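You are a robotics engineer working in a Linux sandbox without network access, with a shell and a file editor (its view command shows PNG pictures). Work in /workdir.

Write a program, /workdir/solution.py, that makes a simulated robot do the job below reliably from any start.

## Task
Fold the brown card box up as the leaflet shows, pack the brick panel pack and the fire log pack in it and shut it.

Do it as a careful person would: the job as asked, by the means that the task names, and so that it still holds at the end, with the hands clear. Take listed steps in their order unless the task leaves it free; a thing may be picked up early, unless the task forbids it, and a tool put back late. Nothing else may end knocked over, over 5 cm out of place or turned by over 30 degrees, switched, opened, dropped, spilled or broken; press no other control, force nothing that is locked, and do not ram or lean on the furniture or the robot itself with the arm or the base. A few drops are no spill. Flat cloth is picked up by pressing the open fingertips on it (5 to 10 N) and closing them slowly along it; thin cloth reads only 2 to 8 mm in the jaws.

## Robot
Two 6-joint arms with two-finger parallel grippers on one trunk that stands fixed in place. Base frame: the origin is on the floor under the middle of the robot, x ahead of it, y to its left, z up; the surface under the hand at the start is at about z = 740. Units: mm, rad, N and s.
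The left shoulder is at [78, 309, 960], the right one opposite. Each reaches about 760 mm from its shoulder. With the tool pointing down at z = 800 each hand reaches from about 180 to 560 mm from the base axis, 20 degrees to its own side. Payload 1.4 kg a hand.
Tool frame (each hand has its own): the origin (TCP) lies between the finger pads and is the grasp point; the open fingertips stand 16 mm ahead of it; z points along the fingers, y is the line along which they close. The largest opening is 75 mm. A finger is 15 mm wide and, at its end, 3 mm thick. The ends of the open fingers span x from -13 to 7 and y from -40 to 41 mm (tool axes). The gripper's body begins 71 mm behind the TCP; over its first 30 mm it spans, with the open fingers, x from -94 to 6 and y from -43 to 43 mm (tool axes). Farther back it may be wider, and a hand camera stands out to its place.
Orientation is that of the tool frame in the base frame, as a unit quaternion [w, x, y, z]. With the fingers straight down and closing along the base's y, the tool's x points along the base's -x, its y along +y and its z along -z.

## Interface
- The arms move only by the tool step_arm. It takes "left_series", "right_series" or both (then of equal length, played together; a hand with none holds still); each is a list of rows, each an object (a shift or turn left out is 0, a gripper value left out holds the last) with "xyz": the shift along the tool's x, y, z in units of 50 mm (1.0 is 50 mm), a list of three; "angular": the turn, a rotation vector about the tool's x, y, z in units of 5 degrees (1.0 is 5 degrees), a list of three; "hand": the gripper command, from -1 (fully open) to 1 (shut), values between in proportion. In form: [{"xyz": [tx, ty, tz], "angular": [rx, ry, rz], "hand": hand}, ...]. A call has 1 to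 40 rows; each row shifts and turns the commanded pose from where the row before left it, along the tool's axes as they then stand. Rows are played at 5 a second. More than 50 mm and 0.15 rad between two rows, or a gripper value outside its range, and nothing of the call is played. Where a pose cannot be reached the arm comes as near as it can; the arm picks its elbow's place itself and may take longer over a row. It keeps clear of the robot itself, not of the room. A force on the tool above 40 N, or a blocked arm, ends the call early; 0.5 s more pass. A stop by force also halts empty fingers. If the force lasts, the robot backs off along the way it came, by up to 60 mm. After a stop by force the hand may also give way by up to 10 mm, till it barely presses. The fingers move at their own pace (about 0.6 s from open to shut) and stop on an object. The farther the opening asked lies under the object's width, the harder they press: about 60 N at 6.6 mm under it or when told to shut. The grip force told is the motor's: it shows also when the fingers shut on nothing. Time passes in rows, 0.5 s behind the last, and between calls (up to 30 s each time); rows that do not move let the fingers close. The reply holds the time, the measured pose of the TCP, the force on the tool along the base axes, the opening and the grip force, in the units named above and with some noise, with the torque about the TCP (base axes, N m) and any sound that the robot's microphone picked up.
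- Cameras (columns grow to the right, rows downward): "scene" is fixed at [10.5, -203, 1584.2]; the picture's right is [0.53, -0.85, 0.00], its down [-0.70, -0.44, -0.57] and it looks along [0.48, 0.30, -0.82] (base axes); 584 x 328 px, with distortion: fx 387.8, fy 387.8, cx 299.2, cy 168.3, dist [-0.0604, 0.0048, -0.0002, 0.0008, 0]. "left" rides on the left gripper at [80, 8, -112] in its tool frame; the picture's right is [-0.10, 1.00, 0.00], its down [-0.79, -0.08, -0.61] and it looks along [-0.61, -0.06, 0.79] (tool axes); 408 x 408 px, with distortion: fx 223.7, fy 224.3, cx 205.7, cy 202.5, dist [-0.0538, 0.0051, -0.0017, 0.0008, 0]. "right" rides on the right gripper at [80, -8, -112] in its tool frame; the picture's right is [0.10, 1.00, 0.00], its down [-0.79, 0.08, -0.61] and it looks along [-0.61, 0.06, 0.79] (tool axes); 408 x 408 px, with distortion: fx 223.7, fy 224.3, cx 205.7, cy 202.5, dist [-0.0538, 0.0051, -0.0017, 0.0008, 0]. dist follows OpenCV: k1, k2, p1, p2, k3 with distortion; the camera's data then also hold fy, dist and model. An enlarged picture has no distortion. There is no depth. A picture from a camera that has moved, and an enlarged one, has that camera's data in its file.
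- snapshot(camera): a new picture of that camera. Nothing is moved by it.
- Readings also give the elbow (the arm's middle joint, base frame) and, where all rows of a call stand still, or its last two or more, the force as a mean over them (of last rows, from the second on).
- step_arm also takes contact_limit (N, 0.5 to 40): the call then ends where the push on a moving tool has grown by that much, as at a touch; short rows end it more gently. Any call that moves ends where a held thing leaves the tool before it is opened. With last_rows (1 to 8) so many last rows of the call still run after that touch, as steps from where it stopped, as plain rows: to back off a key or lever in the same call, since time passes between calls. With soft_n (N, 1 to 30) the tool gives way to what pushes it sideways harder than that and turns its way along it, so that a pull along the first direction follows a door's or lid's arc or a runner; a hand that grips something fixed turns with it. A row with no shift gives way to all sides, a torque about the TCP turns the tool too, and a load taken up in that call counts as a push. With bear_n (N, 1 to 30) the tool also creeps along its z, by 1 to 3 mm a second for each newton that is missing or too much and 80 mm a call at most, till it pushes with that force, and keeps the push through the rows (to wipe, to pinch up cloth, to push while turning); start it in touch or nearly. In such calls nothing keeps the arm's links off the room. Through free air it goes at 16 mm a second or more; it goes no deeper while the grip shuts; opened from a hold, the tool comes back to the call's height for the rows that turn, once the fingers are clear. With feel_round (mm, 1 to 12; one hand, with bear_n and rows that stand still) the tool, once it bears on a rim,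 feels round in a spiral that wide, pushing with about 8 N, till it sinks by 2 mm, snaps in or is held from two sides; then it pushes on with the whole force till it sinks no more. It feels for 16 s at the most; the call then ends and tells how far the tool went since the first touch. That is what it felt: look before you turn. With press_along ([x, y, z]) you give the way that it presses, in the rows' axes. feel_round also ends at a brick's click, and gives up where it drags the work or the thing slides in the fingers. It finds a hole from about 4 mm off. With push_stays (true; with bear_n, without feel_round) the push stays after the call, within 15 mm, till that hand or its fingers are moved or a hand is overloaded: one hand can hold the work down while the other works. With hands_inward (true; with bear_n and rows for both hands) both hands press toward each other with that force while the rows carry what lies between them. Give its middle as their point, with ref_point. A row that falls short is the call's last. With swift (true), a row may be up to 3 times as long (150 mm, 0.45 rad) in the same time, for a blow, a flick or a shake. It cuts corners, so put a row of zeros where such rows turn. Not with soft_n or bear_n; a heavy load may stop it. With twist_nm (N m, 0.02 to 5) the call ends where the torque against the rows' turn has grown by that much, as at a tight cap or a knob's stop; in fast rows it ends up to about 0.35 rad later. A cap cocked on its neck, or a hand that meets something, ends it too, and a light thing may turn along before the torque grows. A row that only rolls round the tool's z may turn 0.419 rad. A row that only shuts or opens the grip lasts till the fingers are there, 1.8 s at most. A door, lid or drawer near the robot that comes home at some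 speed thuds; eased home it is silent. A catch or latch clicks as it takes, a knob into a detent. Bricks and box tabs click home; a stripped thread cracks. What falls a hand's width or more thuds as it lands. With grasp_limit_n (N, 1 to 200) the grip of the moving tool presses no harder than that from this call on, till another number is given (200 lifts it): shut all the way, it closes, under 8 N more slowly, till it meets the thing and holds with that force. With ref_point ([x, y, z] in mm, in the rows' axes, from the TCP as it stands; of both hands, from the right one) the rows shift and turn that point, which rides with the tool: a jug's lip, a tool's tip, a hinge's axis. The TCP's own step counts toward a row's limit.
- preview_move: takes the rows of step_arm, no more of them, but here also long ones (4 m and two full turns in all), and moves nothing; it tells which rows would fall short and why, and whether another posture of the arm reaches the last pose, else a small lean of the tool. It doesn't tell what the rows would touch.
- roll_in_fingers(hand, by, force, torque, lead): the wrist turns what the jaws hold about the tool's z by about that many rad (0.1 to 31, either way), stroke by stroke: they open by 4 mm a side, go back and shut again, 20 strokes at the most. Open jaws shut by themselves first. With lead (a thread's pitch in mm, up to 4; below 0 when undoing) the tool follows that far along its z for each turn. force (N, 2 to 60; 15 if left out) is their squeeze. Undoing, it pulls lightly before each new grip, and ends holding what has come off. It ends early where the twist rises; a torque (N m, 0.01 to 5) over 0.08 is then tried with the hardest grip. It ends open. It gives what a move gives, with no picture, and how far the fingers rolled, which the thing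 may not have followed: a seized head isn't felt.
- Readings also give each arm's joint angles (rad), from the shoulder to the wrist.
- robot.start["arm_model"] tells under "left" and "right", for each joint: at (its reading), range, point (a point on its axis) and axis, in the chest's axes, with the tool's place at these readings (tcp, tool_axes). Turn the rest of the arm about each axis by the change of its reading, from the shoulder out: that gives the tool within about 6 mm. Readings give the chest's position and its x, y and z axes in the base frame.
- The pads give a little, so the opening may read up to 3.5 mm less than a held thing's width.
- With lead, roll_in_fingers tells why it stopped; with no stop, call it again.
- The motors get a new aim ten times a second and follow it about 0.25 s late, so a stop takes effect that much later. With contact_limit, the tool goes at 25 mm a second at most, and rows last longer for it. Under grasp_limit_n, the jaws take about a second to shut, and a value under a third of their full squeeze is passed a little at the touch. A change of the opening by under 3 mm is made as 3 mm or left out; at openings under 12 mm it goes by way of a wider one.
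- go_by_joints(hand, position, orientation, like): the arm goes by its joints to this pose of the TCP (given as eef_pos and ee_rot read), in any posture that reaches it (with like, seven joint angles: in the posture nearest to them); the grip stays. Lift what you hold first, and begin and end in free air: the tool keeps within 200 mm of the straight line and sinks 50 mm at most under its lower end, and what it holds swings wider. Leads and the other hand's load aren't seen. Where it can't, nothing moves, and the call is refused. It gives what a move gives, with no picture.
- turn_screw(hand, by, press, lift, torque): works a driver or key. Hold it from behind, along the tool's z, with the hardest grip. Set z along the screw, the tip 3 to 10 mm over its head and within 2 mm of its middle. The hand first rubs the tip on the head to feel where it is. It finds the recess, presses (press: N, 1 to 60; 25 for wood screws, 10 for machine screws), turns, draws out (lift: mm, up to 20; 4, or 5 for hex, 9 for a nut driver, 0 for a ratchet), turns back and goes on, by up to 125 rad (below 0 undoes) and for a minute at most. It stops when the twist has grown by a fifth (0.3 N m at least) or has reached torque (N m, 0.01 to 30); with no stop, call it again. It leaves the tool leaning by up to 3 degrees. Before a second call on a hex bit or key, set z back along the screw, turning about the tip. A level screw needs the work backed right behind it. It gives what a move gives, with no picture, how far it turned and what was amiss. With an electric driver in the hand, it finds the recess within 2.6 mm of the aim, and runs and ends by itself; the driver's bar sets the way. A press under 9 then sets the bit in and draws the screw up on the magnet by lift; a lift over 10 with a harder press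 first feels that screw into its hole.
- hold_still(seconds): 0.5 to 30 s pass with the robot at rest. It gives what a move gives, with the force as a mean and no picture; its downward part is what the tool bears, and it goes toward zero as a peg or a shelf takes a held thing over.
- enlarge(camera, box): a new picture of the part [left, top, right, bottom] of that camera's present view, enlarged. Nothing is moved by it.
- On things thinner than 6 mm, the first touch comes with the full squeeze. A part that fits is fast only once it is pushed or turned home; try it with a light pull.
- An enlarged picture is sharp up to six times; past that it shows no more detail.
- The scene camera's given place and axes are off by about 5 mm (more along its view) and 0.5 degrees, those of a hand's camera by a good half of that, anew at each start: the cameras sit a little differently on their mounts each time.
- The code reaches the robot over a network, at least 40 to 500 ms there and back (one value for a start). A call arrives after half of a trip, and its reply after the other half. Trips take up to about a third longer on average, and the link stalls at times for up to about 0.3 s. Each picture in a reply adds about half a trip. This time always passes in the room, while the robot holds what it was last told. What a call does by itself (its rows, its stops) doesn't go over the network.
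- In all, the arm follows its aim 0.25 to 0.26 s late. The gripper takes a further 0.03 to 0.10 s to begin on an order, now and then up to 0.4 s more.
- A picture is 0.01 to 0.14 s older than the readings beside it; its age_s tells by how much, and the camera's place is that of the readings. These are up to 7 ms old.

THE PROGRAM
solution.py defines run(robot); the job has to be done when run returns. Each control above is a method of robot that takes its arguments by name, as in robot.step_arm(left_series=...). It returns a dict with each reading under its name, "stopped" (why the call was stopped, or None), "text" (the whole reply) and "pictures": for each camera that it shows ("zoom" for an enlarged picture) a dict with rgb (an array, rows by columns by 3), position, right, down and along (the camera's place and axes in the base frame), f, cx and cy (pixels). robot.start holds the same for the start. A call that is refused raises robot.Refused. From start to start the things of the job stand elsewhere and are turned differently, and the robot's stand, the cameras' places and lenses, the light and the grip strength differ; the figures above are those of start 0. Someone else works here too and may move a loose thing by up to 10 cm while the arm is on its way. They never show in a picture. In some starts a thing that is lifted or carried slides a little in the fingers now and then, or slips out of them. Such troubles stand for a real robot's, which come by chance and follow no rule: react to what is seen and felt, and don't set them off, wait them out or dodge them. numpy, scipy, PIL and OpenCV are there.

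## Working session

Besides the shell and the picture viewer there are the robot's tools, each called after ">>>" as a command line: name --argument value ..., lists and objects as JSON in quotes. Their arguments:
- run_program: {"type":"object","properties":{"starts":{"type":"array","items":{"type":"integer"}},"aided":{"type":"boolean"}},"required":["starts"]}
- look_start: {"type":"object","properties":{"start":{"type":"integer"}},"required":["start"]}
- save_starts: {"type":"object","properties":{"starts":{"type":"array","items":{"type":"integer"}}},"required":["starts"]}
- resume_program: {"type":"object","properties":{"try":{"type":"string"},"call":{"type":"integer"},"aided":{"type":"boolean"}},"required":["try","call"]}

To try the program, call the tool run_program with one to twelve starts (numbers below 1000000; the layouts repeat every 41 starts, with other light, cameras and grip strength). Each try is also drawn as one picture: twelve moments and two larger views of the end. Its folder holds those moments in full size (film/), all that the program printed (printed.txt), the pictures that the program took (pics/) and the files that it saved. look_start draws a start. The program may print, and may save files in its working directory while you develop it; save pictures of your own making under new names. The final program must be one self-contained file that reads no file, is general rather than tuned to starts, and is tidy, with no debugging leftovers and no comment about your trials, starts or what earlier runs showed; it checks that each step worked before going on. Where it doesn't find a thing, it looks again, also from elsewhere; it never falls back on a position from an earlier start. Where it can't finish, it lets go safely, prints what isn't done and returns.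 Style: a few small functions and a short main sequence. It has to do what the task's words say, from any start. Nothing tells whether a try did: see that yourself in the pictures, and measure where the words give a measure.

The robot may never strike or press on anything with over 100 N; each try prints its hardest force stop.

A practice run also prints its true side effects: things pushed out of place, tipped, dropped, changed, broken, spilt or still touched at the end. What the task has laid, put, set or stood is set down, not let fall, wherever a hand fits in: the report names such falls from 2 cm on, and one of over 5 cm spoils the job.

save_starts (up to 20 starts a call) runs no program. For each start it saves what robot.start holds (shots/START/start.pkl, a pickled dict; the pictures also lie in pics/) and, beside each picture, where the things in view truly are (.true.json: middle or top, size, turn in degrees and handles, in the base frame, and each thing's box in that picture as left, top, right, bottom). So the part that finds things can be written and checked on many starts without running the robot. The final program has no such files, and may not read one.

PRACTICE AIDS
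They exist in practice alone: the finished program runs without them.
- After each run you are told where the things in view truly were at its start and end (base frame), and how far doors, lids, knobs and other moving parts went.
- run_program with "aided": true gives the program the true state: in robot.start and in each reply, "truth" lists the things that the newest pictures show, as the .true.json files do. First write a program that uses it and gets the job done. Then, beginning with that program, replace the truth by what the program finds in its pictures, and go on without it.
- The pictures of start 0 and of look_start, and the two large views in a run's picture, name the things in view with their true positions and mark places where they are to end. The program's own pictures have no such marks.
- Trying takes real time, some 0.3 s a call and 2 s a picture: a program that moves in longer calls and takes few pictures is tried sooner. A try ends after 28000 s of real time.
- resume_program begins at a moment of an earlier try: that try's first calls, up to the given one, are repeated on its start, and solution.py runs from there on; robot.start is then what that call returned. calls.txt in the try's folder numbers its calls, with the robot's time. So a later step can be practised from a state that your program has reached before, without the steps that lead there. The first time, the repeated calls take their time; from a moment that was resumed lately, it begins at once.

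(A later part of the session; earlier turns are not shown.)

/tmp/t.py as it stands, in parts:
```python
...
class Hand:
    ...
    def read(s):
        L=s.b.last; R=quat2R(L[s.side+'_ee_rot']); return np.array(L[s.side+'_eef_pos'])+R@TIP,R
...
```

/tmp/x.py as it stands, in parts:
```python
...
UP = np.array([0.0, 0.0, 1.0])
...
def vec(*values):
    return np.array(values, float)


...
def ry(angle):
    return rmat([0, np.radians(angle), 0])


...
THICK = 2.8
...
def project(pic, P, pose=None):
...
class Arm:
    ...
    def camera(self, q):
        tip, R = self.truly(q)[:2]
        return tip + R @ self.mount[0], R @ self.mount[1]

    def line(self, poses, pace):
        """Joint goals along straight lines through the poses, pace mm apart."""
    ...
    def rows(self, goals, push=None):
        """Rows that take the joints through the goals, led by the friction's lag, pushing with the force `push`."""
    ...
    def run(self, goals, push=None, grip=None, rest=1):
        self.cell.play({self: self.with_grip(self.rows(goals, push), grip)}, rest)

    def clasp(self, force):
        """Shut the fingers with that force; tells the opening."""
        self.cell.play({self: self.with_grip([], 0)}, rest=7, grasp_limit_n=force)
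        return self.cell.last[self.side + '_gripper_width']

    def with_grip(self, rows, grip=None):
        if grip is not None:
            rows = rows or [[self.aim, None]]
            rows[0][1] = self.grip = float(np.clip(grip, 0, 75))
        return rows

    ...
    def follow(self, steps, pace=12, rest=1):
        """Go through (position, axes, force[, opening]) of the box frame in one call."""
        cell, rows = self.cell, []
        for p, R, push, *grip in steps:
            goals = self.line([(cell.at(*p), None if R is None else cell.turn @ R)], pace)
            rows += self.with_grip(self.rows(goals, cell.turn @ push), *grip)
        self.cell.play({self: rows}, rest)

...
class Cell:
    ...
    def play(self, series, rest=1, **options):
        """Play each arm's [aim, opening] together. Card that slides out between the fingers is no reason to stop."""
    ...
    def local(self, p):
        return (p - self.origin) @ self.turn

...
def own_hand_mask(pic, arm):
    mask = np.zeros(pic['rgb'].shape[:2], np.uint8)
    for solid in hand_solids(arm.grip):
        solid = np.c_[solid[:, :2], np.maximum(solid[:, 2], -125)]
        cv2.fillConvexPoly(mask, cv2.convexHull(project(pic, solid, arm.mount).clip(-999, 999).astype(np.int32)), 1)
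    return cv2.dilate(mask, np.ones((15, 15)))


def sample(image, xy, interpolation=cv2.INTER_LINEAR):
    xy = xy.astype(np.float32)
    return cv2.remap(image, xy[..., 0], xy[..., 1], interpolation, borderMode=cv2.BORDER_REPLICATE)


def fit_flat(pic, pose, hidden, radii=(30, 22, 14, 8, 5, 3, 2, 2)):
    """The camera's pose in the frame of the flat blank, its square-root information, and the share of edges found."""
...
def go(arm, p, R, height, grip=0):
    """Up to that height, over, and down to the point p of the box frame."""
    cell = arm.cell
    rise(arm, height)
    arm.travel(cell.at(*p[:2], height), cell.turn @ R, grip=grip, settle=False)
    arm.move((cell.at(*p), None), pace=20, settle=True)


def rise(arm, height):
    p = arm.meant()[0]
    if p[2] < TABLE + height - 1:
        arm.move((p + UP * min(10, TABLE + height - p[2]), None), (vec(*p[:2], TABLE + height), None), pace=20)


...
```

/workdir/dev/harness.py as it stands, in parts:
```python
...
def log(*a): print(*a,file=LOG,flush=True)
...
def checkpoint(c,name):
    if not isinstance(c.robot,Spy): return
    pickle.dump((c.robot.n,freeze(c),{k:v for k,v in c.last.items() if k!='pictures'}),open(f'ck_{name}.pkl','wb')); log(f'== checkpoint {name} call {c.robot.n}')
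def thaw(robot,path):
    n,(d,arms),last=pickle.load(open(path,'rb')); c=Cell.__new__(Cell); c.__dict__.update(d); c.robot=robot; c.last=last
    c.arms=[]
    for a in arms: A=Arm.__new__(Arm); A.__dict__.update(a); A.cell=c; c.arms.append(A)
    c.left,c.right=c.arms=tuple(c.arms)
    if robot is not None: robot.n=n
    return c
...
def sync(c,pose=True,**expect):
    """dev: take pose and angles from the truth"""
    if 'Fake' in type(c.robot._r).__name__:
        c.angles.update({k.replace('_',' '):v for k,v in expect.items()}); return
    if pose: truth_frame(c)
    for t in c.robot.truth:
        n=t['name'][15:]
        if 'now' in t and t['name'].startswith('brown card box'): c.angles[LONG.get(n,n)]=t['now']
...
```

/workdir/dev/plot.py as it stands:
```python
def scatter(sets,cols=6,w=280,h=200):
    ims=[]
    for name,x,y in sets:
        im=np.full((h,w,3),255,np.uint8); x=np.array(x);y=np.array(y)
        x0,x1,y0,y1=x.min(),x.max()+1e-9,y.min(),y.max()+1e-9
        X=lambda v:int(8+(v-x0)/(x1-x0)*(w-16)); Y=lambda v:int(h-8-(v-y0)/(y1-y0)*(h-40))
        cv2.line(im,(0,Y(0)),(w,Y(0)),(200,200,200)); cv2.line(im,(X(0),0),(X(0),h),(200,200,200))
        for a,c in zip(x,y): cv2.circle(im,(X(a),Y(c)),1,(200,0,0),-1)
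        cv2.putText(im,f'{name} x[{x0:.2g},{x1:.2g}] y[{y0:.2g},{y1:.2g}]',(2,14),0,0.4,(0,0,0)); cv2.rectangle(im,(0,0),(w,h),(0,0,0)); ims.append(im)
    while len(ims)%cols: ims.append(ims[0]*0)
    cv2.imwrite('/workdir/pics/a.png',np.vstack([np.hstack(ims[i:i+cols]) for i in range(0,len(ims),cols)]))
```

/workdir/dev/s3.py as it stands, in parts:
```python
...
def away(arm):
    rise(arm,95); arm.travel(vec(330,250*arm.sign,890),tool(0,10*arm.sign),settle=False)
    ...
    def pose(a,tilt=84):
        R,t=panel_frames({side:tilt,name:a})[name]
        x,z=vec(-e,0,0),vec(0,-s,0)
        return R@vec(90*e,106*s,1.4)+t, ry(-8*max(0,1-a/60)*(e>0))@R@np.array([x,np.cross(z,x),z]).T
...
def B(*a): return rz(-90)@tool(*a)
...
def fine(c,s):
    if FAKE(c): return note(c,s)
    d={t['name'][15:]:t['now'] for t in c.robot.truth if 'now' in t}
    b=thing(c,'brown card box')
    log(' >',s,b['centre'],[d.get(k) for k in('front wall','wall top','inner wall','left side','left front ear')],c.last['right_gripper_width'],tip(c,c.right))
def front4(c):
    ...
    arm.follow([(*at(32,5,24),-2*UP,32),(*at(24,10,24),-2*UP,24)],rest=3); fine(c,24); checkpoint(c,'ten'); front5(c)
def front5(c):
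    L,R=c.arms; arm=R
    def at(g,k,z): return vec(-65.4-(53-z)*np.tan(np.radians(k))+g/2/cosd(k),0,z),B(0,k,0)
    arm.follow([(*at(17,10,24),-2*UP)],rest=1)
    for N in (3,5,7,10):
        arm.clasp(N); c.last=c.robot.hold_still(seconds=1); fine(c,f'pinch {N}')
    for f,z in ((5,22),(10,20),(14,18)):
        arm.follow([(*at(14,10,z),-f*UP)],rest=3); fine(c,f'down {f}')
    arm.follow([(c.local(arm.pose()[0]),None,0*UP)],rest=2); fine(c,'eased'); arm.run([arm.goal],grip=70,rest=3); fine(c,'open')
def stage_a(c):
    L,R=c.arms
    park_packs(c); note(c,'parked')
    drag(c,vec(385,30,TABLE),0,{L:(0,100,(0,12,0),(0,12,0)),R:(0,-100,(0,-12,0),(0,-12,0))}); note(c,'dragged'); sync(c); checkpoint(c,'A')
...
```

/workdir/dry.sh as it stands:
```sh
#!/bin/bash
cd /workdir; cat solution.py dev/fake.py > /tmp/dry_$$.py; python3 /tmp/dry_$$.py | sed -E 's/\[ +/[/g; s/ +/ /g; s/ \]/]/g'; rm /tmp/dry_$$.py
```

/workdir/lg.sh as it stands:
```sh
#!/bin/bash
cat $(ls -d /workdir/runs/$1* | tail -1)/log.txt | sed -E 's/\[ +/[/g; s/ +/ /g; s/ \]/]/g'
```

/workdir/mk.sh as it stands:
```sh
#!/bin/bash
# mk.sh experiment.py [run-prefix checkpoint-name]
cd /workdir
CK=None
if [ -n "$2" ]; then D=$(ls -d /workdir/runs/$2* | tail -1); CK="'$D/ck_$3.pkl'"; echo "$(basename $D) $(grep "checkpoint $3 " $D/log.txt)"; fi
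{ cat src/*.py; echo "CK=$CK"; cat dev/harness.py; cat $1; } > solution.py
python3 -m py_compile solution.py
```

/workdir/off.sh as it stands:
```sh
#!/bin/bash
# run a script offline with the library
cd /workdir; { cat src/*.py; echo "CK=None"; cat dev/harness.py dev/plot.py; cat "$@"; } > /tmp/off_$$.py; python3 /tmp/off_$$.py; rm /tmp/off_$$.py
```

```bash
cd /workdir && python3 - <<'E'
import json,glob,numpy as np,collections
D=collections.defaultdict(list)
for n in range(20):
    T={}
    for f in glob.glob(f'shots/{n}/pics/*.true.json'):
        t=json.load(open(f)); t=t if isinstance(t,list) else t['things']
        for x in t: T[x['name']]=x
    b=T['brown card box']; a=np.radians(b['yaw']+90)
    for k,x in T.items():
        if 'pivot' in x and k.startswith('brown'):
            r=[]
            for p in (x['pivot'],x.get('handles',[b['centre']])[0]):
                d=np.array(p)-b['centre']; r+=[d[0]*np.cos(a)+d[1]*np.sin(a),-d[0]*np.sin(a)+d[1]*np.cos(a),p[2]]
            D[k].append(r)
np.set_printoptions(suppress=True)
for k in D: print(k[15:],len(D[k]),np.round(np.mean(D[k],0),2))
E
cat > /tmp/o.py <<'E'
o=pickle.load(open('/workdir/runs/015_start0/out.pkl','rb')); c=thaw(None,'/workdir/runs/015_start0/ck_calib.pkl')
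ims=[]
for i in (2,4,9):
    cam,pic,arms,_,_=o[i]; a=getattr(c,cam); p,R=a.camera(arms[cam]['q'])
    fit=fit_flat(pic,(c.local(p),c.turn.T@R),own_hand_mask(pic,a))
    U,V=np.meshgrid(np.arange(-180,-40,0.125),np.arange(15,65,0.25)*(1 if i<6 else -1))
    im=sample(pic['rgb'],project(pic,np.stack([U,V,U*0+THICK],-1),fit[0]),cv2.INTER_CUBIC)[:,:,::-1].copy()
    for u in range(-180,-40,5): x=int((u+180)*8); cv2.line(im,(x,0),(x,8 if u%10 else 16),(0,0,255)); 
    for u in range(-180,-40,10): cv2.putText(im,str(u),(int((u+180)*8)-18,30),0,0.4,(255,0,0))
    ims.append(im); log(fit[0][0])
cv2.imwrite('/workdir/pics/a.png',np.vstack(ims))
E
./off.sh /tmp/o.py
```

```text
right front ear 11 [ -60.63 -102.8   741.   -112.67  -97.85  741.  ]
right side 12 [ -0.02 -76.65 741.     0.     0.   741.  ]
inner wall 14 [-121.86   -0.06  741.   -164.33   -0.17  741.  ]
wall top 15 [-114.85    0.05  741.      0.      0.    741.  ]
front wall 15 [-63.96  -0.03 741.     0.     0.   741.  ]
right back ear 9 [  60.75 -102.76  741.    111.18  -97.71  741.  ]
left back ear 13 [ 60.94 102.63 741.   111.2   91.67 741.  ]
left lid wing 7 [174.62  71.69 741.   189.8  106.6  741.  ]
back wall 14 [ 64.03  -0.09 741.     0.     0.   741.  ]
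left side 19 [  0.04  76.41 741.     0.     0.   741.  ]
left front ear 19 [ -60.65  102.71  741.   -112.62   91.6   741.  ]
lid 6 [115.18  -0.25 741.     0.     0.   741.  ]
right lid wing 1 [ 174.65  -72.26  741.    190.02 -106.44  741.  ]
[-74.5 125.9 194.1]
[-84.3  96.3  94.8]
[-163.4  -98.    92.1]
```

View /workdir/pics/a.png

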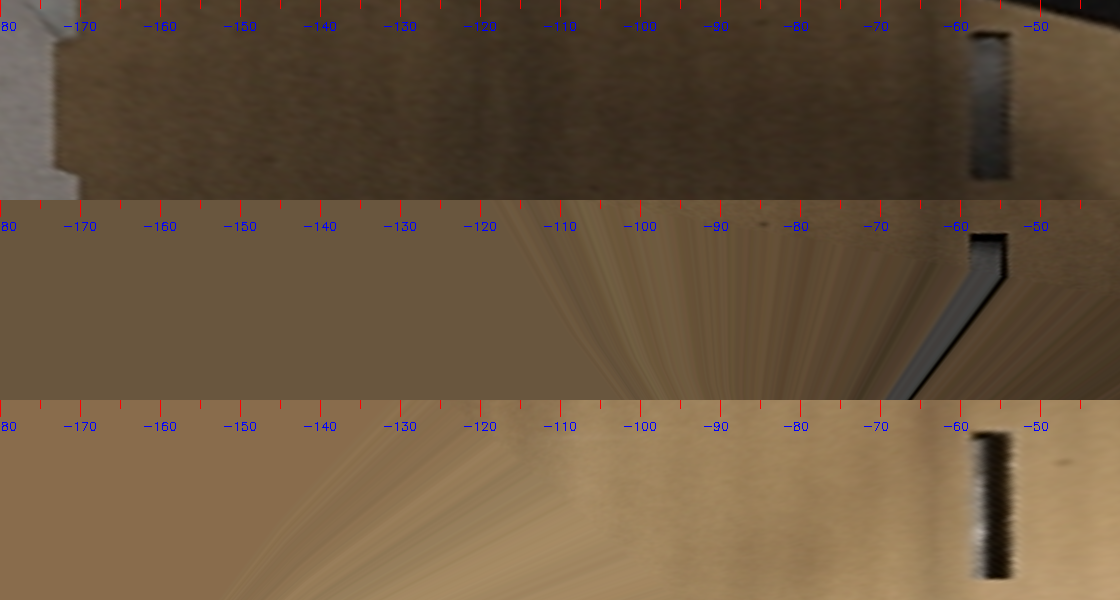

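```bash
cd /workdir && python3 - <<'E'
s=open('dev/s3.py').read()
a=s.index("def front5(c):"); b=s.index("def stage_a(")
s=s[:a]+'''def front5(c):
    L,R=c.arms; arm=R
    def at(g,k,z): return vec(-65.4,0,53)+ry(k)@vec(g/2,0,z-53),B(0,k,0)
    sync(c); arm.follow([(*at(24,2,24),-3*UP),(*at(15,2,24),-4*UP,15)],rest=3); fine(c,'15')
    for k in np.arange(3.5,15,1.5):
        arm.follow([(*at(15,k,24),-4*UP)],rest=1); fine(c,k)
    arm.follow([(c.local(arm.pose()[0]),None,0*UP)],rest=2); fine(c,'eased'); arm.run([arm.goal],grip=70,rest=3); fine(c,'open')
'''+s[b:]
open('dev/s3.py','w').write(s)
E
./mk.sh dev/s3.py 036 ten; ./dry.sh | grep -v '{}' | head -3
```

```text
036_start0 == checkpoint ten call 264
 > 9.5 {'right-inner': 11}
 > 11.0 {'right-inner': 10}
 > 12.5 {'right-inner': 9}
```

>>> resume_program --try "036_start0" --call 264 --aided true

```text
start 0: the program ran to its end; ended at 592 s after 14 calls; force stops 0; side effects: order box roll is still touched; picture: runs/037_start0/film.png
truly, at the start (base frame, mm): brown card box middle [400.0, 26.0, 741.0], turned -66.0 degrees; brick panel pack middle [437.0, -188.0, 748.0], turned -82.0 degrees; brown card box inside top [402.0, 27.0, 743.0], turned -66.0 degrees; fire log pack middle [567.0, -209.0, 748.0], turned -74.0 degrees; brass tie rod middle [555.0, -309.0, 836.0], turned 90.0 degrees; brown card box right front ear middle [359.0, -103.0, 741.0], turned to -0.0 degrees (shut 90.0, open 0.0); brown card box right side middle [441.0, -67.0, 741.0], turned to -0.0 degrees (shut 90.0, open 0.0); stair tread middle [532.0, -420.0, 773.0], turned 96.0 degrees; brown card box inner wall middle [265.0, -32.0, 741.0], turned to -0.0 degrees (shut 90.0, open 0.0); brown card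 box wall top middle [292.0, -21.0, 741.0], turned to -0.0 degrees (shut 90.0, open 0.0); stair tread middle [653.0, -307.0, 773.0], turned 84.0 degrees; brown card box front wall middle [318.0, -10.0, 741.0], turned to -0.0 degrees (shut 90.0, open 0.0); brown card box right back ear middle [523.0, -31.0, 741.0], turned to 0.0 degrees (shut 90.0, open 0.0); brown card box left back ear middle [441.0, 156.0, 741.0], turned to 0.0 degrees (shut 90.0, open 0.0); brown card box left lid wing middle [526.0, 181.0, 741.0], turned to 0.0 degrees (shut 90.0, open 0.0); brown card box back wall middle [483.0, 62.0, 741.0], turned to -0.0 degrees (shut 90.0, open 0.0)
truly, at the end (base frame, mm): brown card box middle [381.0, -50.0, 742.0], turned -1.0 degrees; brick panel pack middle [343.0, -398.0, 748.0], turned 180.0 degrees; brown card box inside top [381.0, -48.0, 743.0], turned -1.0 degrees; fire log pack middle [567.0, -209.0, 748.0], turned -74.0 degrees; brown card box inner wall middle [380.0, -118.0, 797.0], turned to 63.9 degrees (shut 90.0, open 0.0); brown card box front wall middle [379.0, -129.0, 763.0], turned to 55.2 degrees (shut 90.0, open 0.0); brown card box wall top middle [379.0, -143.0, 787.0], turned to 45.6 degrees (shut 90.0, open 0.0); brown card box left front ear middle [328.0, -111.0, 771.0], turned to 88.0 degrees (shut 90.0, open 0.0); brown card box left side middle [300.0, -49.0, 767.0], turned to 81.1 degrees (shut 90.0, open 0.0); brown card box right side middle [461.0, -51.0, 767.0], turned to 80.7 degrees (shut 90.0, open 0.0); brown card box left back ear middle [329.0, 15.0, 771.0], turned to 83.2 degrees (shut 90.0, open 0.0); brown card box right back ear middle [434.0, 12.0, 771.0], turned to 84.9 degrees (shut 90.0, open 0.0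); brown card box back wall middle [382.0, 40.0, 741.0], turned to -0.0 degrees (shut 90.0, open 0.0); brown card box lid flap middle [385.0, 204.0, 742.0], turned to 0.0 degrees (shut 90.0, open 0.0); brown card box left lid wing middle [293.0, 128.0, 742.0], turned to 0.1 degrees (shut 90.0, open 0.0); brown card box lid middle [383.0, 124.0, 741.0], turned to 0.0 degrees (shut 90.0, open 0.0)
truly, parts that move: brown card box right front ear turns from 90 (shut) to 0 (open) degrees: -0 at the start, -0 to -0 on the way, -0 at the end; brown card box right side turns from 90 (shut) to 0 (open) degrees: -0 at the start, -0 to 89.2 on the way, 80.7 at the end; brown card box inner wall turns from 90 (shut) to 0 (open) degrees: -0 at the start, -0 to 109.4 on the way, 63.9 at the end; brown card box wall top turns from 90 (shut) to 0 (open) degrees: -0 at the start, -0 to 84.5 on the way, 45.6 at the end; brown card box front wall turns from 90 (shut) to 0 (open) degrees: -0 at the start, -0 to 90.5 on the way, 55.2 at the end; brown card box right back ear turns from 90 (shut) to 0 (open) degrees: 0 at the start, 0 to 85.2 on the way, 84.9 at the end; brown card box left back ear turns from 90 (shut) to 0 (open) degrees: 0 at the start, 0 to 83.4 on the way, 83.2 at the end; brown card box left lid wing turns from 90 (shut) to 0 (open) degrees: 0 at the start, 0 to 0.1 on the way, 0.1 at the end
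```

```bash
cd /workdir && ./lg.sh 037 | sed -E 's/ LB=[0-9]+//; s/ RB=[0-9]+//' | cut -c1-250 | head -24
```

```text
#265 576s R[-59.6 0.8 20.1] e[-0.7 0.8 -3.7] w14.7 box(378,-59,741;89) FW=89 IW=98 LF=90 LS=88 RS=88 WT=74 stopped in row 6 (right hand): the held thing left the tool; the commanded pose is now the measured one
 > 15 [378.0, -59.0, 741.0] [89.2, 74.2, 97.5, 88.3, 89.7] 14.7 [-52.4 20.6]
 > 3.5 [379.0, -59.0, 741.0] [89.2, 74.2, 97.5, 88.3, 89.7] 14.7 [-52.2 19.9]
 > 5.0 [379.0, -59.0, 741.0] [90.2, 72.2, 99.4, 88.2, 90.9] 15.0 [-52.1 19.9]
 > 6.5 [379.0, -58.0, 742.0] [90.5, 71.6, 100.0, 88.2, 91.2] 15.0 [-51.9 19.5]
 > 8.0 [379.0, -58.0, 742.0] [90.5, 71.6, 100.0, 88.2, 91.2] 15.4 [-51.7 21.1]
#271 583s R[-61.4 0.1 20.1] e[1.4 0.1 -3.1] w15.0 box(379,-57,741;89) FW=90 IW=106 LF=90 LS=88 RS=88 WT=70 stopped in row 2 (right hand): the held thing left the tool; the commanded pose is now the measured one
 > 9.5 [379.0, -57.0, 741.0] [89.7, 70.6, 106.3, 88.2, 89.9] 15.0 [-53.1 18.8]
 > 11.0 [379.0, -57.0, 741.0] [89.9, 70.3, 106.6, 88.2, 90.2] 15.0 [-54. 18.6]
 > 12.5 [379.0, -57.0, 741.0] [90.5, 69.5, 107.3, 88.2, 90.8] 15.4 [-53.8 18.5]
 > 14.0 [379.0, -57.0, 742.0] [90.5, 69.5, 107.3, 88.2, 90.8] 15.7 [-53.9 18.1]
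#276 589s R[-56.8 -1.7 21.1] e[4.8 -2.1 1.3] w15.0 box(381,-51,742;89) FW=90 IW=109 LF=90 LS=88 RS=88 WT=70 stopped in row 3 (right hand): the held thing left the tool; the commanded pose is now the measured one
 > eased [381.0, -51.0, 742.0] [90.2, 69.7, 109.4, 88.3, 90.3] 15.0 [-49. 19.1]
 > open [381.0, -50.0, 742.0] [55.2, 45.6, 63.9, 81.1, 88.0] 70.0 [-22. 11.5]
```

```bash
cd /workdir && python3 - <<'E'
s=open('dev/s3.py').read()
a=s.index("    sync(c); arm.follow([(*at(24,2,24)"); b=s.index("def stage_a(")
s=s[:a]+'''    sync(c); arm.follow([(*at(24,0,30),0*UP,28),(*at(24,0,32),0*UP)],rest=2); fine(c,28); arm.follow([(*at(12.5,-1,30),-4*UP,12.5)],rest=3); fine(c,'12')
    for i,k in enumerate([0,1,2,3,4,5,6,7,8,6,5,4,3,2,1]):
        arm.follow([(*at(12.5,k,29-i*0.7),-12*UP)],rest=1); fine(c,k)
    arm.follow([(c.local(arm.pose()[0]),None,-2*UP)],rest=2); fine(c,'eased'); arm.run([arm.goal],grip=70,rest=3); fine(c,'open')
'''+s[b:]
s=s.replace("log(' >',s,b['centre'],","log(' >',s,b['centre'],round(sum(d.get(k,0) for k in('front wall','wall top','inner wall')),1),")
open('dev/s3.py','w').write(s)
E
./mk.sh dev/s3.py 036 ten; ./dry.sh | grep -v '{}' | head -3
```

```text
036_start0 == checkpoint ten call 264
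 > open {'right-inner': 7}
```

>>> resume_program --try "036_start0" --call 264 --aided true

```text
start 0: the program ran to its end; ended at 597 s after 20 calls; force stops 0; side effects: none; picture: runs/038_start0/film.png
truly, at the start (base frame, mm): brown card box middle [400.0, 26.0, 741.0], turned -66.0 degrees; brick panel pack middle [437.0, -188.0, 748.0], turned -82.0 degrees; brown card box inside top [402.0, 27.0, 743.0], turned -66.0 degrees; fire log pack middle [567.0, -209.0, 748.0], turned -74.0 degrees; brass tie rod middle [555.0, -309.0, 836.0], turned 90.0 degrees; brown card box right front ear middle [359.0, -103.0, 741.0], turned to -0.0 degrees (shut 90.0, open 0.0); brown card box right side middle [441.0, -67.0, 741.0], turned to -0.0 degrees (shut 90.0, open 0.0); stair tread middle [532.0, -420.0, 773.0], turned 96.0 degrees; brown card box inner wall middle [265.0, -32.0, 741.0], turned to -0.0 degrees (shut 90.0, open 0.0); brown card box wall top middle [292.0, -21.0, 741.0], turned to -0.0 degrees (shut 90.0, open 0.0); stair tread middle [653.0, -307.0, 773.0], turned 84.0 degrees; brown card box front wall middle [318.0, -10.0, 741.0], turned to -0.0 degrees (shut 90.0, open 0.0); brown card box right back ear middle [523.0, -31.0, 741.0], turned to 0.0 degrees (shut 90.0, open 0.0); brown card box left back ear middle [441.0, 156.0, 741.0], turned to 0.0 degrees (shut 90.0, open 0.0); brown card box left lid wing middle [526.0, 181.0, 741.0], turned to 0.0 degrees (shut 90.0, open 0.0); brown card box back wall middle [483.0, 62.0, 741.0], turned to -0.0 degrees (shut 90.0, open 0.0)
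truly, at the end (base frame, mm): brown card box middle [378.0, -59.0, 742.0], turned -1.0 degrees; brick panel pack middle [343.0, -398.0, 748.0], turned 180.0 degrees; brown card box inside top [378.0, -57.0, 743.0], turned -1.0 degrees; brown card box inner wall middle [377.0, -115.0, 770.0], turned to 105.7 degrees (shut 90.0, open 0.0); brown card box front wall middle [377.0, -123.0, 767.0], turned to 89.6 degrees (shut 90.0, open 0.0); brown card box wall top middle [377.0, -120.0, 794.0], turned to 70.1 degrees (shut 90.0, open 0.0); brown card box left front ear middle [329.0, -119.0, 768.0], turned to 89.8 degrees (shut 90.0, open 0.0); brown card box left side middle [301.0, -58.0, 767.0], turned to 88.2 degrees (shut 90.0, open 0.0); brown card box right side middle [456.0, -61.0, 767.0], turned to 88.2 degrees (shut 90.0, open 0.0); brown card box left back ear middle [330.0, 6.0, 768.0], turned to 83.2 degrees (shut 90.0, open 0.0); brown card box right back ear middle [428.0, 3.0, 768.0], turned to 84.9 degrees (shut 90.0, open 0.0); brown card box back wall middle [380.0, 31.0, 742.0], turned to -0.0 degrees (shut 90.0, open 0.0); brown card box lid flap middle [383.0, 195.0, 741.0], turned to 0.0 degrees (shut 90.0, open 0.0); brown card box left lid wing middle [291.0, 120.0, 742.0], turned to 0.1 degrees (shut 90.0, open 0.0); brown card box lid middle [382.0, 115.0, 742.0], turned to 0.0 degrees (shut 90.0, open 0.0); brown card box right lid wing middle [472.0, 116.0, 742.0], turned to 0.1 degrees (shut 90.0, open 0.0)
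truly, parts that move: brown card box right front ear turns from 90 (shut) to 0 (open) degrees: -0 at the start, -0 to -0 on the way, -0 at the end; brown card box right side turns from 90 (shut) to 0 (open) degrees: -0 at the start, -0 to 89.2 on the way, 88.2 at the end; brown card box inner wall turns from 90 (shut) to 0 (open) degrees: -0 at the start, -0 to 105.7 on the way, 105.7 at the end; brown card box wall top turns from 90 (shut) to 0 (open) degrees: -0 at the start, -0 to 84.5 on the way, 70.1 at the end; brown card box front wall turns from 90 (shut) to 0 (open) degrees: -0 at the start, -0 to 90.5 on the way, 89.6 at the end; brown card box right back ear turns from 90 (shut) to 0 (open) degrees: 0 at the start, 0 to 85.2 on the way, 84.9 at the end; brown card box left back ear turns from 90 (shut) to 0 (open) degrees: 0 at the start, 0 to 83.4 on the way, 83.2 at the end; brown card box left lid wing turns from 90 (shut) to 0 (open) degrees: 0 at the start, 0 to 0.1 on the way, 0.1 at the end
```

```bash
cd /workdir && ./lg.sh 038 | sed -E 's/ LB=[0-9]+//; s/ RB=[0-9]+//; s/; the commanded pose.*//' | cut -c1-250 | head -30
```

```text
 > 28 [379.0, -61.0, 748.0] 234.2 [87.7, 76.8, 69.7, 88.1, 89.4] 28.3 [-39. 34.2]
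 > 12 [378.0, -59.0, 742.0] 260.5 [89.1, 74.3, 97.1, 88.3, 89.6] 13.3 [-53.2 24.1]
 > 0 [378.0, -59.0, 741.0] 260.9 [89.2, 74.2, 97.5, 88.3, 89.6] 13.3 [-53.6 23.3]
 > 1 [378.0, -59.0, 741.0] 261.5 [89.8, 73.0, 98.7, 88.3, 90.3] 13.3 [-53.5 22.7]
 > 2 [378.0, -59.0, 741.0] 262.1 [90.4, 71.8, 99.9, 88.3, 91.0] 13.3 [-52.9 22.5]
 > 3 [378.0, -59.0, 741.0] 262.1 [90.5, 71.6, 100.0, 88.3, 91.1] 13.6 [-53. 22.5]
 > 4 [378.0, -59.0, 741.0] 262.1 [90.5, 71.6, 100.0, 88.3, 91.1] 13.6 [-53. 22.]
 > 5 [378.0, -59.0, 741.0] 262.2 [90.5, 71.6, 100.1, 88.3, 91.2] 14.0 [-52.9 21.5]
 > 6 [378.0, -59.0, 741.0] 262.2 [90.5, 71.6, 100.1, 88.3, 91.2] 14.3 [-52.7 21.4]
 > 7 [378.0, -59.0, 741.0] 262.1 [90.5, 71.5, 100.1, 88.3, 91.2] 14.3 [-52.7 21.4]
 > 8 [378.0, -59.0, 741.0] 262.2 [90.5, 71.5, 100.2, 88.3, 91.3] 15.0 [-52.3 20.7]
 > 6 [378.0, -59.0, 741.0] 265.3 [90.5, 69.5, 105.3, 88.2, 91.0] 13.3 [-54.4 21.]
 > 5 [378.0, -59.0, 741.0] 265.3 [90.5, 69.5, 105.3, 88.2, 91.0] 12.9 [-54.4 20.5]
 > 4 [378.0, -59.0, 741.0] 265.3 [90.5, 69.5, 105.3, 88.2, 91.0] 12.9 [-54.4 19.5]
 > 3 [378.0, -59.0, 741.0] 265.3 [90.5, 69.5, 105.3, 88.2, 91.0] 12.9 [-54.2 18.2]
 > 2 [378.0, -59.0, 741.0] 265.3 [90.5, 69.5, 105.3, 88.2, 91.0] 12.9 [-54.3 16.4]
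 > 1 [378.0, -59.0, 741.0] 265.3 [90.5, 69.5, 105.3, 88.2, 91.0] 12.9 [-54.4 14.1]
#282 595s R[-60.3 0.9 14.5] e[0.6 -0.1 0.2] w12.2 box(378,-59,741;89) FW=90 IW=105 LF=90 LS=88 RS=88 WT=71 stopped in row 3 (right hand): the held thing left the tool
 > eased [378.0, -59.0, 741.0] 265.5 [89.6, 70.6, 105.3, 88.2, 89.9] 12.2 [-54.8 14.4]
 > open [378.0, -59.0, 742.0] 265.4 [89.6, 70.1, 105.7, 88.2, 89.8] 70.0 [-26.2 15.2]
```

```bash
cd /workdir && python3 - <<'E'
s=open('dev/s3.py').read()
a=s.index("    sync(c); arm.follow([(*at(24,0,30)"); b=s.index("def stage_a(")
s=s[:a]+'''    def total(): sync(c,False); return sum(c.angles[k] for k in('front','top','inner'))
    sync(c); arm.follow([(*at(24,0,22),-3*UP,24)],rest=2); arm.follow([(*at(12,-1,22),-3*UP,12)],rest=3); fine(c,'12')
    for k in range(1,16):
        arm.follow([(*at(12,k,22),-4*UP)],rest=1); fine(c,k)
        if total()>268: break
    for f,z in ((10,20),(16,17)):
        arm.follow([(*at(12,k,z),-f*UP)],rest=2); fine(c,f'down {f}')
    arm.follow([(c.local(arm.pose()[0]),None,-2*UP)],rest=2); fine(c,'eased'); arm.run([arm.goal],grip=40,rest=3); fine(c,'open'); checkpoint(c,'stays')
    if total()>262:
        rise(arm,75); p=vec(-58,0,56); go(arm,p+6*UP,B(0,0,0),70)
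        for f in (2,8,14,20,26):
            arm.follow([(p-2*UP,None,-UP*f)],pace=3,rest=3); fine(c,f'press {f} {c.local(arm.pose()[0])}')
        arm.follow([(p,None,-10*UP),(p,None,0*UP),(p+UP*12,None,0*UP)]); fine(c,'off')
'''+s[b:]
open('dev/s3.py','w').write(s)
E
./mk.sh dev/s3.py 036 ten; ./dry.sh | grep -v '{}' | head -3
```

```text
036_start0 == checkpoint ten call 264
 > 12 {'right-inner': 10}
 > 9 {'right-inner': 11}
 > 10 {'right-inner': 10}
```

>>> resume_program --try "036_start0" --call 264 --aided true

```text
start 0: the program ran to its end; ended at 604 s after 21 calls; force stops 0; side effects: none; picture: runs/039_start0/film.png
truly, at the start (base frame, mm): brown card box middle [400.0, 26.0, 741.0], turned -66.0 degrees; brick panel pack middle [437.0, -188.0, 748.0], turned -82.0 degrees; brown card box inside top [402.0, 27.0, 743.0], turned -66.0 degrees; fire log pack middle [567.0, -209.0, 748.0], turned -74.0 degrees; brass tie rod middle [555.0, -309.0, 836.0], turned 90.0 degrees; brown card box right front ear middle [359.0, -103.0, 741.0], turned to -0.0 degrees (shut 90.0, open 0.0); brown card box right side middle [441.0, -67.0, 741.0], turned to -0.0 degrees (shut 90.0, open 0.0); stair tread middle [532.0, -420.0, 773.0], turned 96.0 degrees; brown card box inner wall middle [265.0, -32.0, 741.0], turned to -0.0 degrees (shut 90.0, open 0.0); brown card box wall top middle [292.0, -21.0, 741.0], turned to -0.0 degrees (shut 90.0, open 0.0); stair tread middle [653.0, -307.0, 773.0], turned 84.0 degrees; brown card box front wall middle [318.0, -10.0, 741.0], turned to -0.0 degrees (shut 90.0, open 0.0); brown card box right back ear middle [523.0, -31.0, 741.0], turned to 0.0 degrees (shut 90.0, open 0.0); brown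 card box left back ear middle [441.0, 156.0, 741.0], turned to 0.0 degrees (shut 90.0, open 0.0); brown card box left lid wing middle [526.0, 181.0, 741.0], turned to 0.0 degrees (shut 90.0, open 0.0); brown card box back wall middle [483.0, 62.0, 741.0], turned to -0.0 degrees (shut 90.0, open 0.0)
truly, at the end (base frame, mm): brown card box middle [379.0, -58.0, 742.0], turned -1.0 degrees; brick panel pack middle [343.0, -398.0, 748.0], turned 180.0 degrees; brown card box inside top [379.0, -56.0, 743.0], turned -1.0 degrees; fire log pack middle [567.0, -209.0, 748.0], turned -74.0 degrees; brown card box wall top middle [378.0, -119.0, 793.0], turned to 89.3 degrees (shut 90.0, open 0.0); brown card box inner wall middle [378.0, -115.0, 767.0], turned to 89.9 degrees (shut 90.0, open 0.0); brown card box front wall middle [378.0, -122.0, 767.0], turned to 89.4 degrees (shut 90.0, open 0.0); brown card box left front ear middle [330.0, -118.0, 767.0], turned to 89.6 degrees (shut 90.0, open 0.0); brown card box left side middle [302.0, -56.0, 767.0], turned to 89.2 degrees (shut 90.0, open 0.0); brown card box right side middle [456.0, -59.0, 767.0], turned to 89.2 degrees (shut 90.0, open 0.0); brown card box right back ear middle [429.0, 4.0, 767.0], turned to 84.8 degrees (shut 90.0, open 0.0); brown card box left back ear middle [332.0, 7.0, 767.0], turned to 83.1 degrees (shut 90.0, open 0.0); brown card box back wall middle [381.0, 32.0, 742.0], turned to 0.0 degrees (shut 90.0, open 0.0); brown card box lid flap middle [384.0, 196.0, 741.0], turned to 0.0 degrees (shut 90.0, open 0.0); brown card box left lid wing middle [292.0, 121.0, 742.0], turned to 0.1 degrees (shut 90.0, open 0.0); brown card box lid middle [383.0, 116.0, 742.0], turned to -0.0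 degrees (shut 90.0, open 0.0)
truly, parts that move: brown card box right front ear turns from 90 (shut) to 0 (open) degrees: -0 at the start, -0 to -0 on the way, -0 at the end; brown card box right side turns from 90 (shut) to 0 (open) degrees: -0 at the start, -0 to 89.2 on the way, 89.2 at the end; brown card box inner wall turns from 90 (shut) to 0 (open) degrees: -0 at the start, -0 to 104.4 on the way, 89.9 at the end; brown card box wall top turns from 90 (shut) to 0 (open) degrees: -0 at the start, -0 to 89.3 on the way, 89.3 at the end; brown card box front wall turns from 90 (shut) to 0 (open) degrees: -0 at the start, -0 to 90.4 on the way, 89.4 at the end; brown card box right back ear turns from 90 (shut) to 0 (open) degrees: 0 at the start, 0 to 85.2 on the way, 84.8 at the end; brown card box left back ear turns from 90 (shut) to 0 (open) degrees: 0 at the start, 0 to 83.4 on the way, 83.1 at the end; brown card box left lid wing turns from 90 (shut) to 0 (open) degrees: 0 at the start, 0 to 0.1 on the way, 0.1 at the end
```

```bash
cd /workdir && ./lg.sh 039 | sed -E 's/ LB=[0-9]+//; s/ RB=[0-9]+//; s/; the commanded pose.*//' | cut -c1-250 | head -34
```

```text
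#266 578s R[-58.1 0.2 20.6] e[0.7 0.2 -1.5] w11.9 box(379,-55,742;89) FW=90 IW=104 LF=90 LS=88 RS=88 WT=74 stopped in row 4 (right hand): the held thing left the tool
 > 12 [379.0, -55.0, 742.0] 268.6 [89.7, 74.5, 104.4, 88.5, 89.6] 11.9 [-52.7 20.7]
 > 1 [379.0, -58.0, 742.0] 268.7 [89.7, 74.6, 104.4, 88.5, 89.6] 11.9 [-55.4 14.9]
 > down 10 [379.0, -62.0, 742.0] 268.5 [89.6, 75.2, 103.7, 88.5, 89.6] 11.9 [-59.1 1.2]
 > down 16 [379.0, -62.0, 742.0] 268.5 [89.6, 75.2, 103.7, 88.5, 89.6] 11.9 [-59.1 0.3]
 > eased [379.0, -62.0, 741.0] 268.5 [89.6, 75.2, 103.7, 88.5, 89.6] 11.9 [-58.4 1.]
 > open [379.0, -58.0, 742.0] 268.5 [89.6, 75.2, 103.7, 88.5, 89.6] 39.9 [-49.9 3.5]
== checkpoint stays call 272
 > press 2 [-59.4 -0. 53.7] [379.0, -58.0, 742.0] 268.6 [89.6, 75.3, 103.7, 88.5, 89.6] 0.0 [-59.4 53.7]
#281 598s R[-59.8 0.1 52.] e[-1.8 0. -2.] box(379,-58,742;89) FW=90 IW=99 LF=90 LS=89 RS=89 WT=80 heard: click, click
 > press 8 [-59.8 0.1 52.] [379.0, -58.0, 742.0] 268.5 [89.5, 80.4, 98.6, 88.7, 89.6] 0.0 [-59.8 52.]
 > press 14 [-60. 0.3 51.3] [379.0, -58.0, 742.0] 268.5 [89.5, 80.4, 98.6, 88.7, 89.6] 0.0 [-60. 51.3]
 > press 20 [-59.6 0.3 51.3] [379.0, -58.0, 742.0] 268.6 [89.5, 81.9, 97.2, 88.8, 89.6] 0.0 [-59.6 51.3]
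 > press 26 [-60.6 2.1 48.8] [379.0, -58.0, 742.0] 268.7 [89.6, 88.1, 91.0, 89.1, 89.6] 0.0 [-60.6 48.8]
 > off [379.0, -58.0, 742.0] 268.6 [89.4, 89.3, 89.9, 89.2, 89.6] 0.0 [-56.7 70.1]
```

```bash
cd /workdir && python3 - <<'E'
s=open('dev/s3.py').read()
a=s.index("    sync(c); arm.follow([(*at(24,0,22),-3*UP,24)]"); b=s.index("def stage_a(")
s=s[:a]+'''    sync(c); arm.follow([(*at(24,0,22),-2*UP,24),(*at(14,0,22),-1*UP)],rest=2)
    for g in np.arange(15,9.9,-0.5):
        arm.run([arm.goal],push=-UP,grip=19,rest=1); arm.run([arm.goal],push=-UP,grip=g,rest=3); fine(c,f'{g} F{c.last["right_grip_force"]}')
    arm.run([arm.goal],push=-UP,grip=19,rest=2); fine(c,'19'); arm.clasp(4); fine(c,'probe')
    arm.run([arm.goal],grip=40,rest=3); fine(c,'open'); checkpoint(c,'stays')
    if total()>262:
        rise(arm,75); p=vec(-59,0,55); go(arm,p+6*UP,B(0,0,0),70)
        for f in (2,12,24,30):
            arm.follow([(p-2*UP,None,-UP*f)],pace=3,rest=2); fine(c,f'press {f} {c.local(arm.pose()[0])}')
        arm.follow([(p,None,-10*UP),(p,None,0*UP),(p+UP*12,None,0*UP)]); fine(c,'off'); rise(arm,90); away(arm); checkpoint(c,'front')
'''+s[b:]
open('dev/s3.py','w').write(s)
E
./mk.sh dev/s3.py 036 ten; ./dry.sh | grep -v '{}' | head -3; sed -i 's/if s.verbose or ex or r\[.stopped.\]: log(o,tru(r),ex)/if s.verbose or (ex or r["stopped"]) and "left the tool" not in ex: log(o,tru(r),ex)/' dev/harness.py; ./mk.sh dev/s3.py 036 ten
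```

```text
036_start0 == checkpoint ten call 264
 > 15.0 F2.3 {'right-inner': 10}
== checkpoint stays call 290
036_start0 == checkpoint ten call 264
```

>>> resume_program --try "036_start0" --call 264 --aided true

```text
start 0: the program ran to its end; ended at 646 s after 45 calls; force stops 0; side effects: none; picture: runs/040_start0/film.png
truly, at the start (base frame, mm): brown card box middle [400.0, 26.0, 741.0], turned -66.0 degrees; brick panel pack middle [437.0, -188.0, 748.0], turned -82.0 degrees; brown card box inside top [402.0, 27.0, 743.0], turned -66.0 degrees; fire log pack middle [567.0, -209.0, 748.0], turned -74.0 degrees; brass tie rod middle [555.0, -309.0, 836.0], turned 90.0 degrees; brown card box right front ear middle [359.0, -103.0, 741.0], turned to -0.0 degrees (shut 90.0, open 0.0); brown card box right side middle [441.0, -67.0, 741.0], turned to -0.0 degrees (shut 90.0, open 0.0); stair tread middle [532.0, -420.0, 773.0], turned 96.0 degrees; brown card box inner wall middle [265.0, -32.0, 741.0], turned to -0.0 degrees (shut 90.0, open 0.0); brown card box wall top middle [292.0, -21.0, 741.0], turned to -0.0 degrees (shut 90.0, open 0.0); stair tread middle [653.0, -307.0, 773.0], turned 84.0 degrees; brown card box front wall middle [318.0, -10.0, 741.0], turned to -0.0 degrees (shut 90.0, open 0.0); brown card box right back ear middle [523.0, -31.0, 741.0], turned to 0.0 degrees (shut 90.0, open 0.0); brown card box left back ear middle [441.0, 156.0, 741.0], turned to 0.0 degrees (shut 90.0, open 0.0); brown card box left lid wing middle [526.0, 181.0, 741.0], turned to 0.0 degrees (shut 90.0, open 0.0); brown card box back wall middle [483.0, 62.0, 741.0], turned to -0.0 degrees (shut 90.0, open 0.0)
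truly, at the end (base frame, mm): brown card box middle [380.0, -55.0, 742.0], turned -1.0 degrees; brick panel pack middle [343.0, -398.0, 748.0], turned 180.0 degrees; brown card box inside top [381.0, -53.0, 743.0], turned -1.0 degrees; fire log pack middle [567.0, -209.0, 748.0], turned -74.0 degrees; brown card box lid flap middle [386.0, 199.0, 742.0], turned to 0.0 degrees (shut 90.0, open 0.0); brown card box wall top middle [379.0, -116.0, 794.0], turned to 69.8 degrees (shut 90.0, open 0.0); brown card box front wall middle [379.0, -119.0, 767.0], turned to 89.8 degrees (shut 90.0, open 0.0); brown card box inner wall middle [379.0, -112.0, 770.0], turned to 108.1 degrees (shut 90.0, open 0.0); brown card box left lid wing middle [293.0, 124.0, 742.0], turned to 0.1 degrees (shut 90.0, open 0.0); brown card box lid middle [384.0, 119.0, 741.0], turned to 0.2 degrees (shut 90.0, open 0.0); brass tie rod middle [555.0, -309.0, 836.0], turned 90.0 degrees; brown card box left side middle [303.0, -53.0, 767.0], turned to 88.3 degrees (shut 90.0, open 0.0); brown card box right lid wing middle [475.0, 120.0, 742.0], turned to 0.1 degrees (shut 90.0, open 0.0); brown card box right side middle [458.0, -56.0, 767.0], turned to 88.3 degrees (shut 90.0, open 0.0); brown card box back wall middle [382.0, 35.0, 742.0], turned to -0.2 degrees (shut 90.0, open 0.0); brown card box left back ear middle [333.0, 11.0, 768.0], turned to 82.7 degrees (shut 90.0, open 0.0)
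truly, parts that move: brown card box right front ear turns from 90 (shut) to 0 (open) degrees: -0 at the start, -0 to -0 on the way, -0 at the end; brown card box right side turns from 90 (shut) to 0 (open) degrees: -0 at the start, -0 to 89.2 on the way, 88.3 at the end; brown card box inner wall turns from 90 (shut) to 0 (open) degrees: -0 at the start, -0 to 110.2 on the way, 108.1 at the end; brown card box wall top turns from 90 (shut) to 0 (open) degrees: -0 at the start, -0 to 84.5 on the way, 69.8 at the end; brown card box front wall turns from 90 (shut) to 0 (open) degrees: -0 at the start, -0 to 90.4 on the way, 89.8 at the end; brown card box right back ear turns from 90 (shut) to 0 (open) degrees: 0 at the start, 0 to 85.2 on the way, 84.4 at the end; brown card box left back ear turns from 90 (shut) to 0 (open) degrees: 0 at the start, 0 to 83.4 on the way, 82.7 at the end; brown card box left lid wing turns from 90 (shut) to 0 (open) degrees: 0 at the start, 0 to 0.1 on the way, 0.1 at the end
```

```bash
cd /workdir && ./lg.sh 040 | sed -E 's/ LB=[0-9]+//; s/ RB=[0-9]+//; s/; the commanded pose.*//' | cut -c1-250 | head -34
```

```text
 > 15.0 F6.2 [379.0, -56.0, 742.0] 258.7 [89.0, 76.9, 92.8, 88.4, 89.6] 14.7 [-49.1 22.2]
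 > 14.5 F4.9 [379.0, -56.0, 742.0] 261.0 [89.2, 74.0, 97.8, 88.2, 89.7] 13.6 [-49.9 21.9]
 > 14.0 F3.0 [379.0, -55.0, 741.0] 262.2 [89.3, 72.7, 100.2, 88.2, 89.8] 12.9 [-50.4 22.2]
 > 13.5 F2.5 [379.0, -56.0, 742.0] 261.7 [89.3, 72.7, 99.7, 88.2, 89.7] 13.3 [-49.7 21.6]
 > 13.0 F3.1 [379.0, -55.0, 741.0] 264.5 [89.5, 70.8, 104.2, 88.2, 89.8] 11.9 [-50.3 22.3]
 > 12.5 F3.0 [379.0, -55.0, 742.0] 263.9 [89.5, 70.7, 103.7, 88.1, 89.8] 12.2 [-50.1 22.3]
 > 12.0 F2.5 [379.0, -55.0, 742.0] 263.7 [89.5, 70.8, 103.4, 88.1, 89.8] 12.2 [-50.1 21.8]
 > 11.5 F2.7 [379.0, -54.0, 741.0] 264.3 [89.5, 70.6, 104.2, 88.1, 89.8] 11.9 [-49.9 21.8]
 > 11.0 F2.5 [379.0, -54.0, 742.0] 266.3 [89.7, 69.8, 106.8, 88.1, 89.9] 10.8 [-51.5 21.8]
 > 10.5 F2.9 [379.0, -54.0, 742.0] 267.7 [89.8, 70.1, 107.8, 88.2, 89.9] 10.1 [-52.3 21.7]
 > 10.0 F59.6 [380.0, -54.0, 742.0] 270.2 [90.0, 72.1, 108.1, 88.4, 89.6] 8.4 [-53.3 22.3]
 > 19 [380.0, -58.0, 742.0] 254.4 [88.8, 68.3, 97.3, 88.1, 89.5] 17.1 [-48.4 22.4]
 > probe [380.0, -55.0, 743.0] 270.1 [89.9, 72.7, 107.5, 88.5, 89.6] 9.1 [-52.7 22.3]
 > open [380.0, -55.0, 742.0] 268.1 [89.8, 69.7, 108.6, 88.4, 89.6] 40.2 [-37. 25.6]
== checkpoint stays call 298
 > press 2 [-60.3 -1. 52.8] [380.0, -55.0, 742.0] 268.1 [89.8, 69.7, 108.6, 88.3, 89.6] 0.0 [-60.3 52.8]
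 > press 12 [-60.3 -1.1 52.] [380.0, -55.0, 742.0] 267.9 [89.8, 69.7, 108.4, 88.3, 89.6] 0.0 [-60.3 52.]
 > press 24 [-60.4 1. 49.8] [380.0, -55.0, 742.0] 267.8 [89.8, 69.8, 108.2, 88.3, 89.6] 0.0 [-60.4 49.8]
 > press 30 [-62. 2.5 46.3] [380.0, -55.0, 742.0] 267.8 [89.8, 69.9, 108.1, 88.3, 89.6] 0.0 [-62. 46.3]
 > off [380.0, -55.0, 742.0] 267.7 [89.8, 69.8, 108.1, 88.3, 89.6] 0.0 [-60. 68.8]
== checkpoint front call 309
```

```bash
cd /workdir && python3 - <<'E'
s=open('dev/s3.py').read()
a=s.index("    sync(c); arm.follow([(*at(24,0,22),-2*UP,24),(*at(14,0,22)"); b=s.index("    arm.run([arm.goal],grip=40,rest=3); fine(c,'open'); checkpoint(c,'stays')")
s=s[:a]+'''    sync(c); arm.follow([(*at(24,0,22),-2*UP,24),(*at(14,0,22),-1*UP)],rest=2); fine(c,'ready')
    c.play({arm:arm.with_grip(arm.rows([arm.goal],-2*UP),0)},rest=2,grasp_limit_n=11); fine(c,f'clamp F{c.last["right_grip_force"]}')
    for f,z in ((16,16),(24,12),(30,8)):
        arm.follow([(*at(10,0,z),-f*UP)],rest=1); fine(c,f'down {f}')
    z=c.local(arm.pose()[0])[2]+4; arm.follow([(*at(10,0,z),-12*UP),(*at(10,0,z),-3*UP)],rest=2); fine(c,'eased')
    arm.run([arm.goal],push=-UP,grip=19,rest=2); fine(c,'19')
'''+s[b:]
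open('dev/s3.py','w').write(s)
E
./mk.sh dev/s3.py 036 ten; ./dry.sh | grep -v '{}' | head -3
```

```text
036_start0 == checkpoint ten call 264
 > ready {'right-inner': 10}
 > down 24 {'right-inner': 8}
 > down 30 {'right-inner': 4}
```

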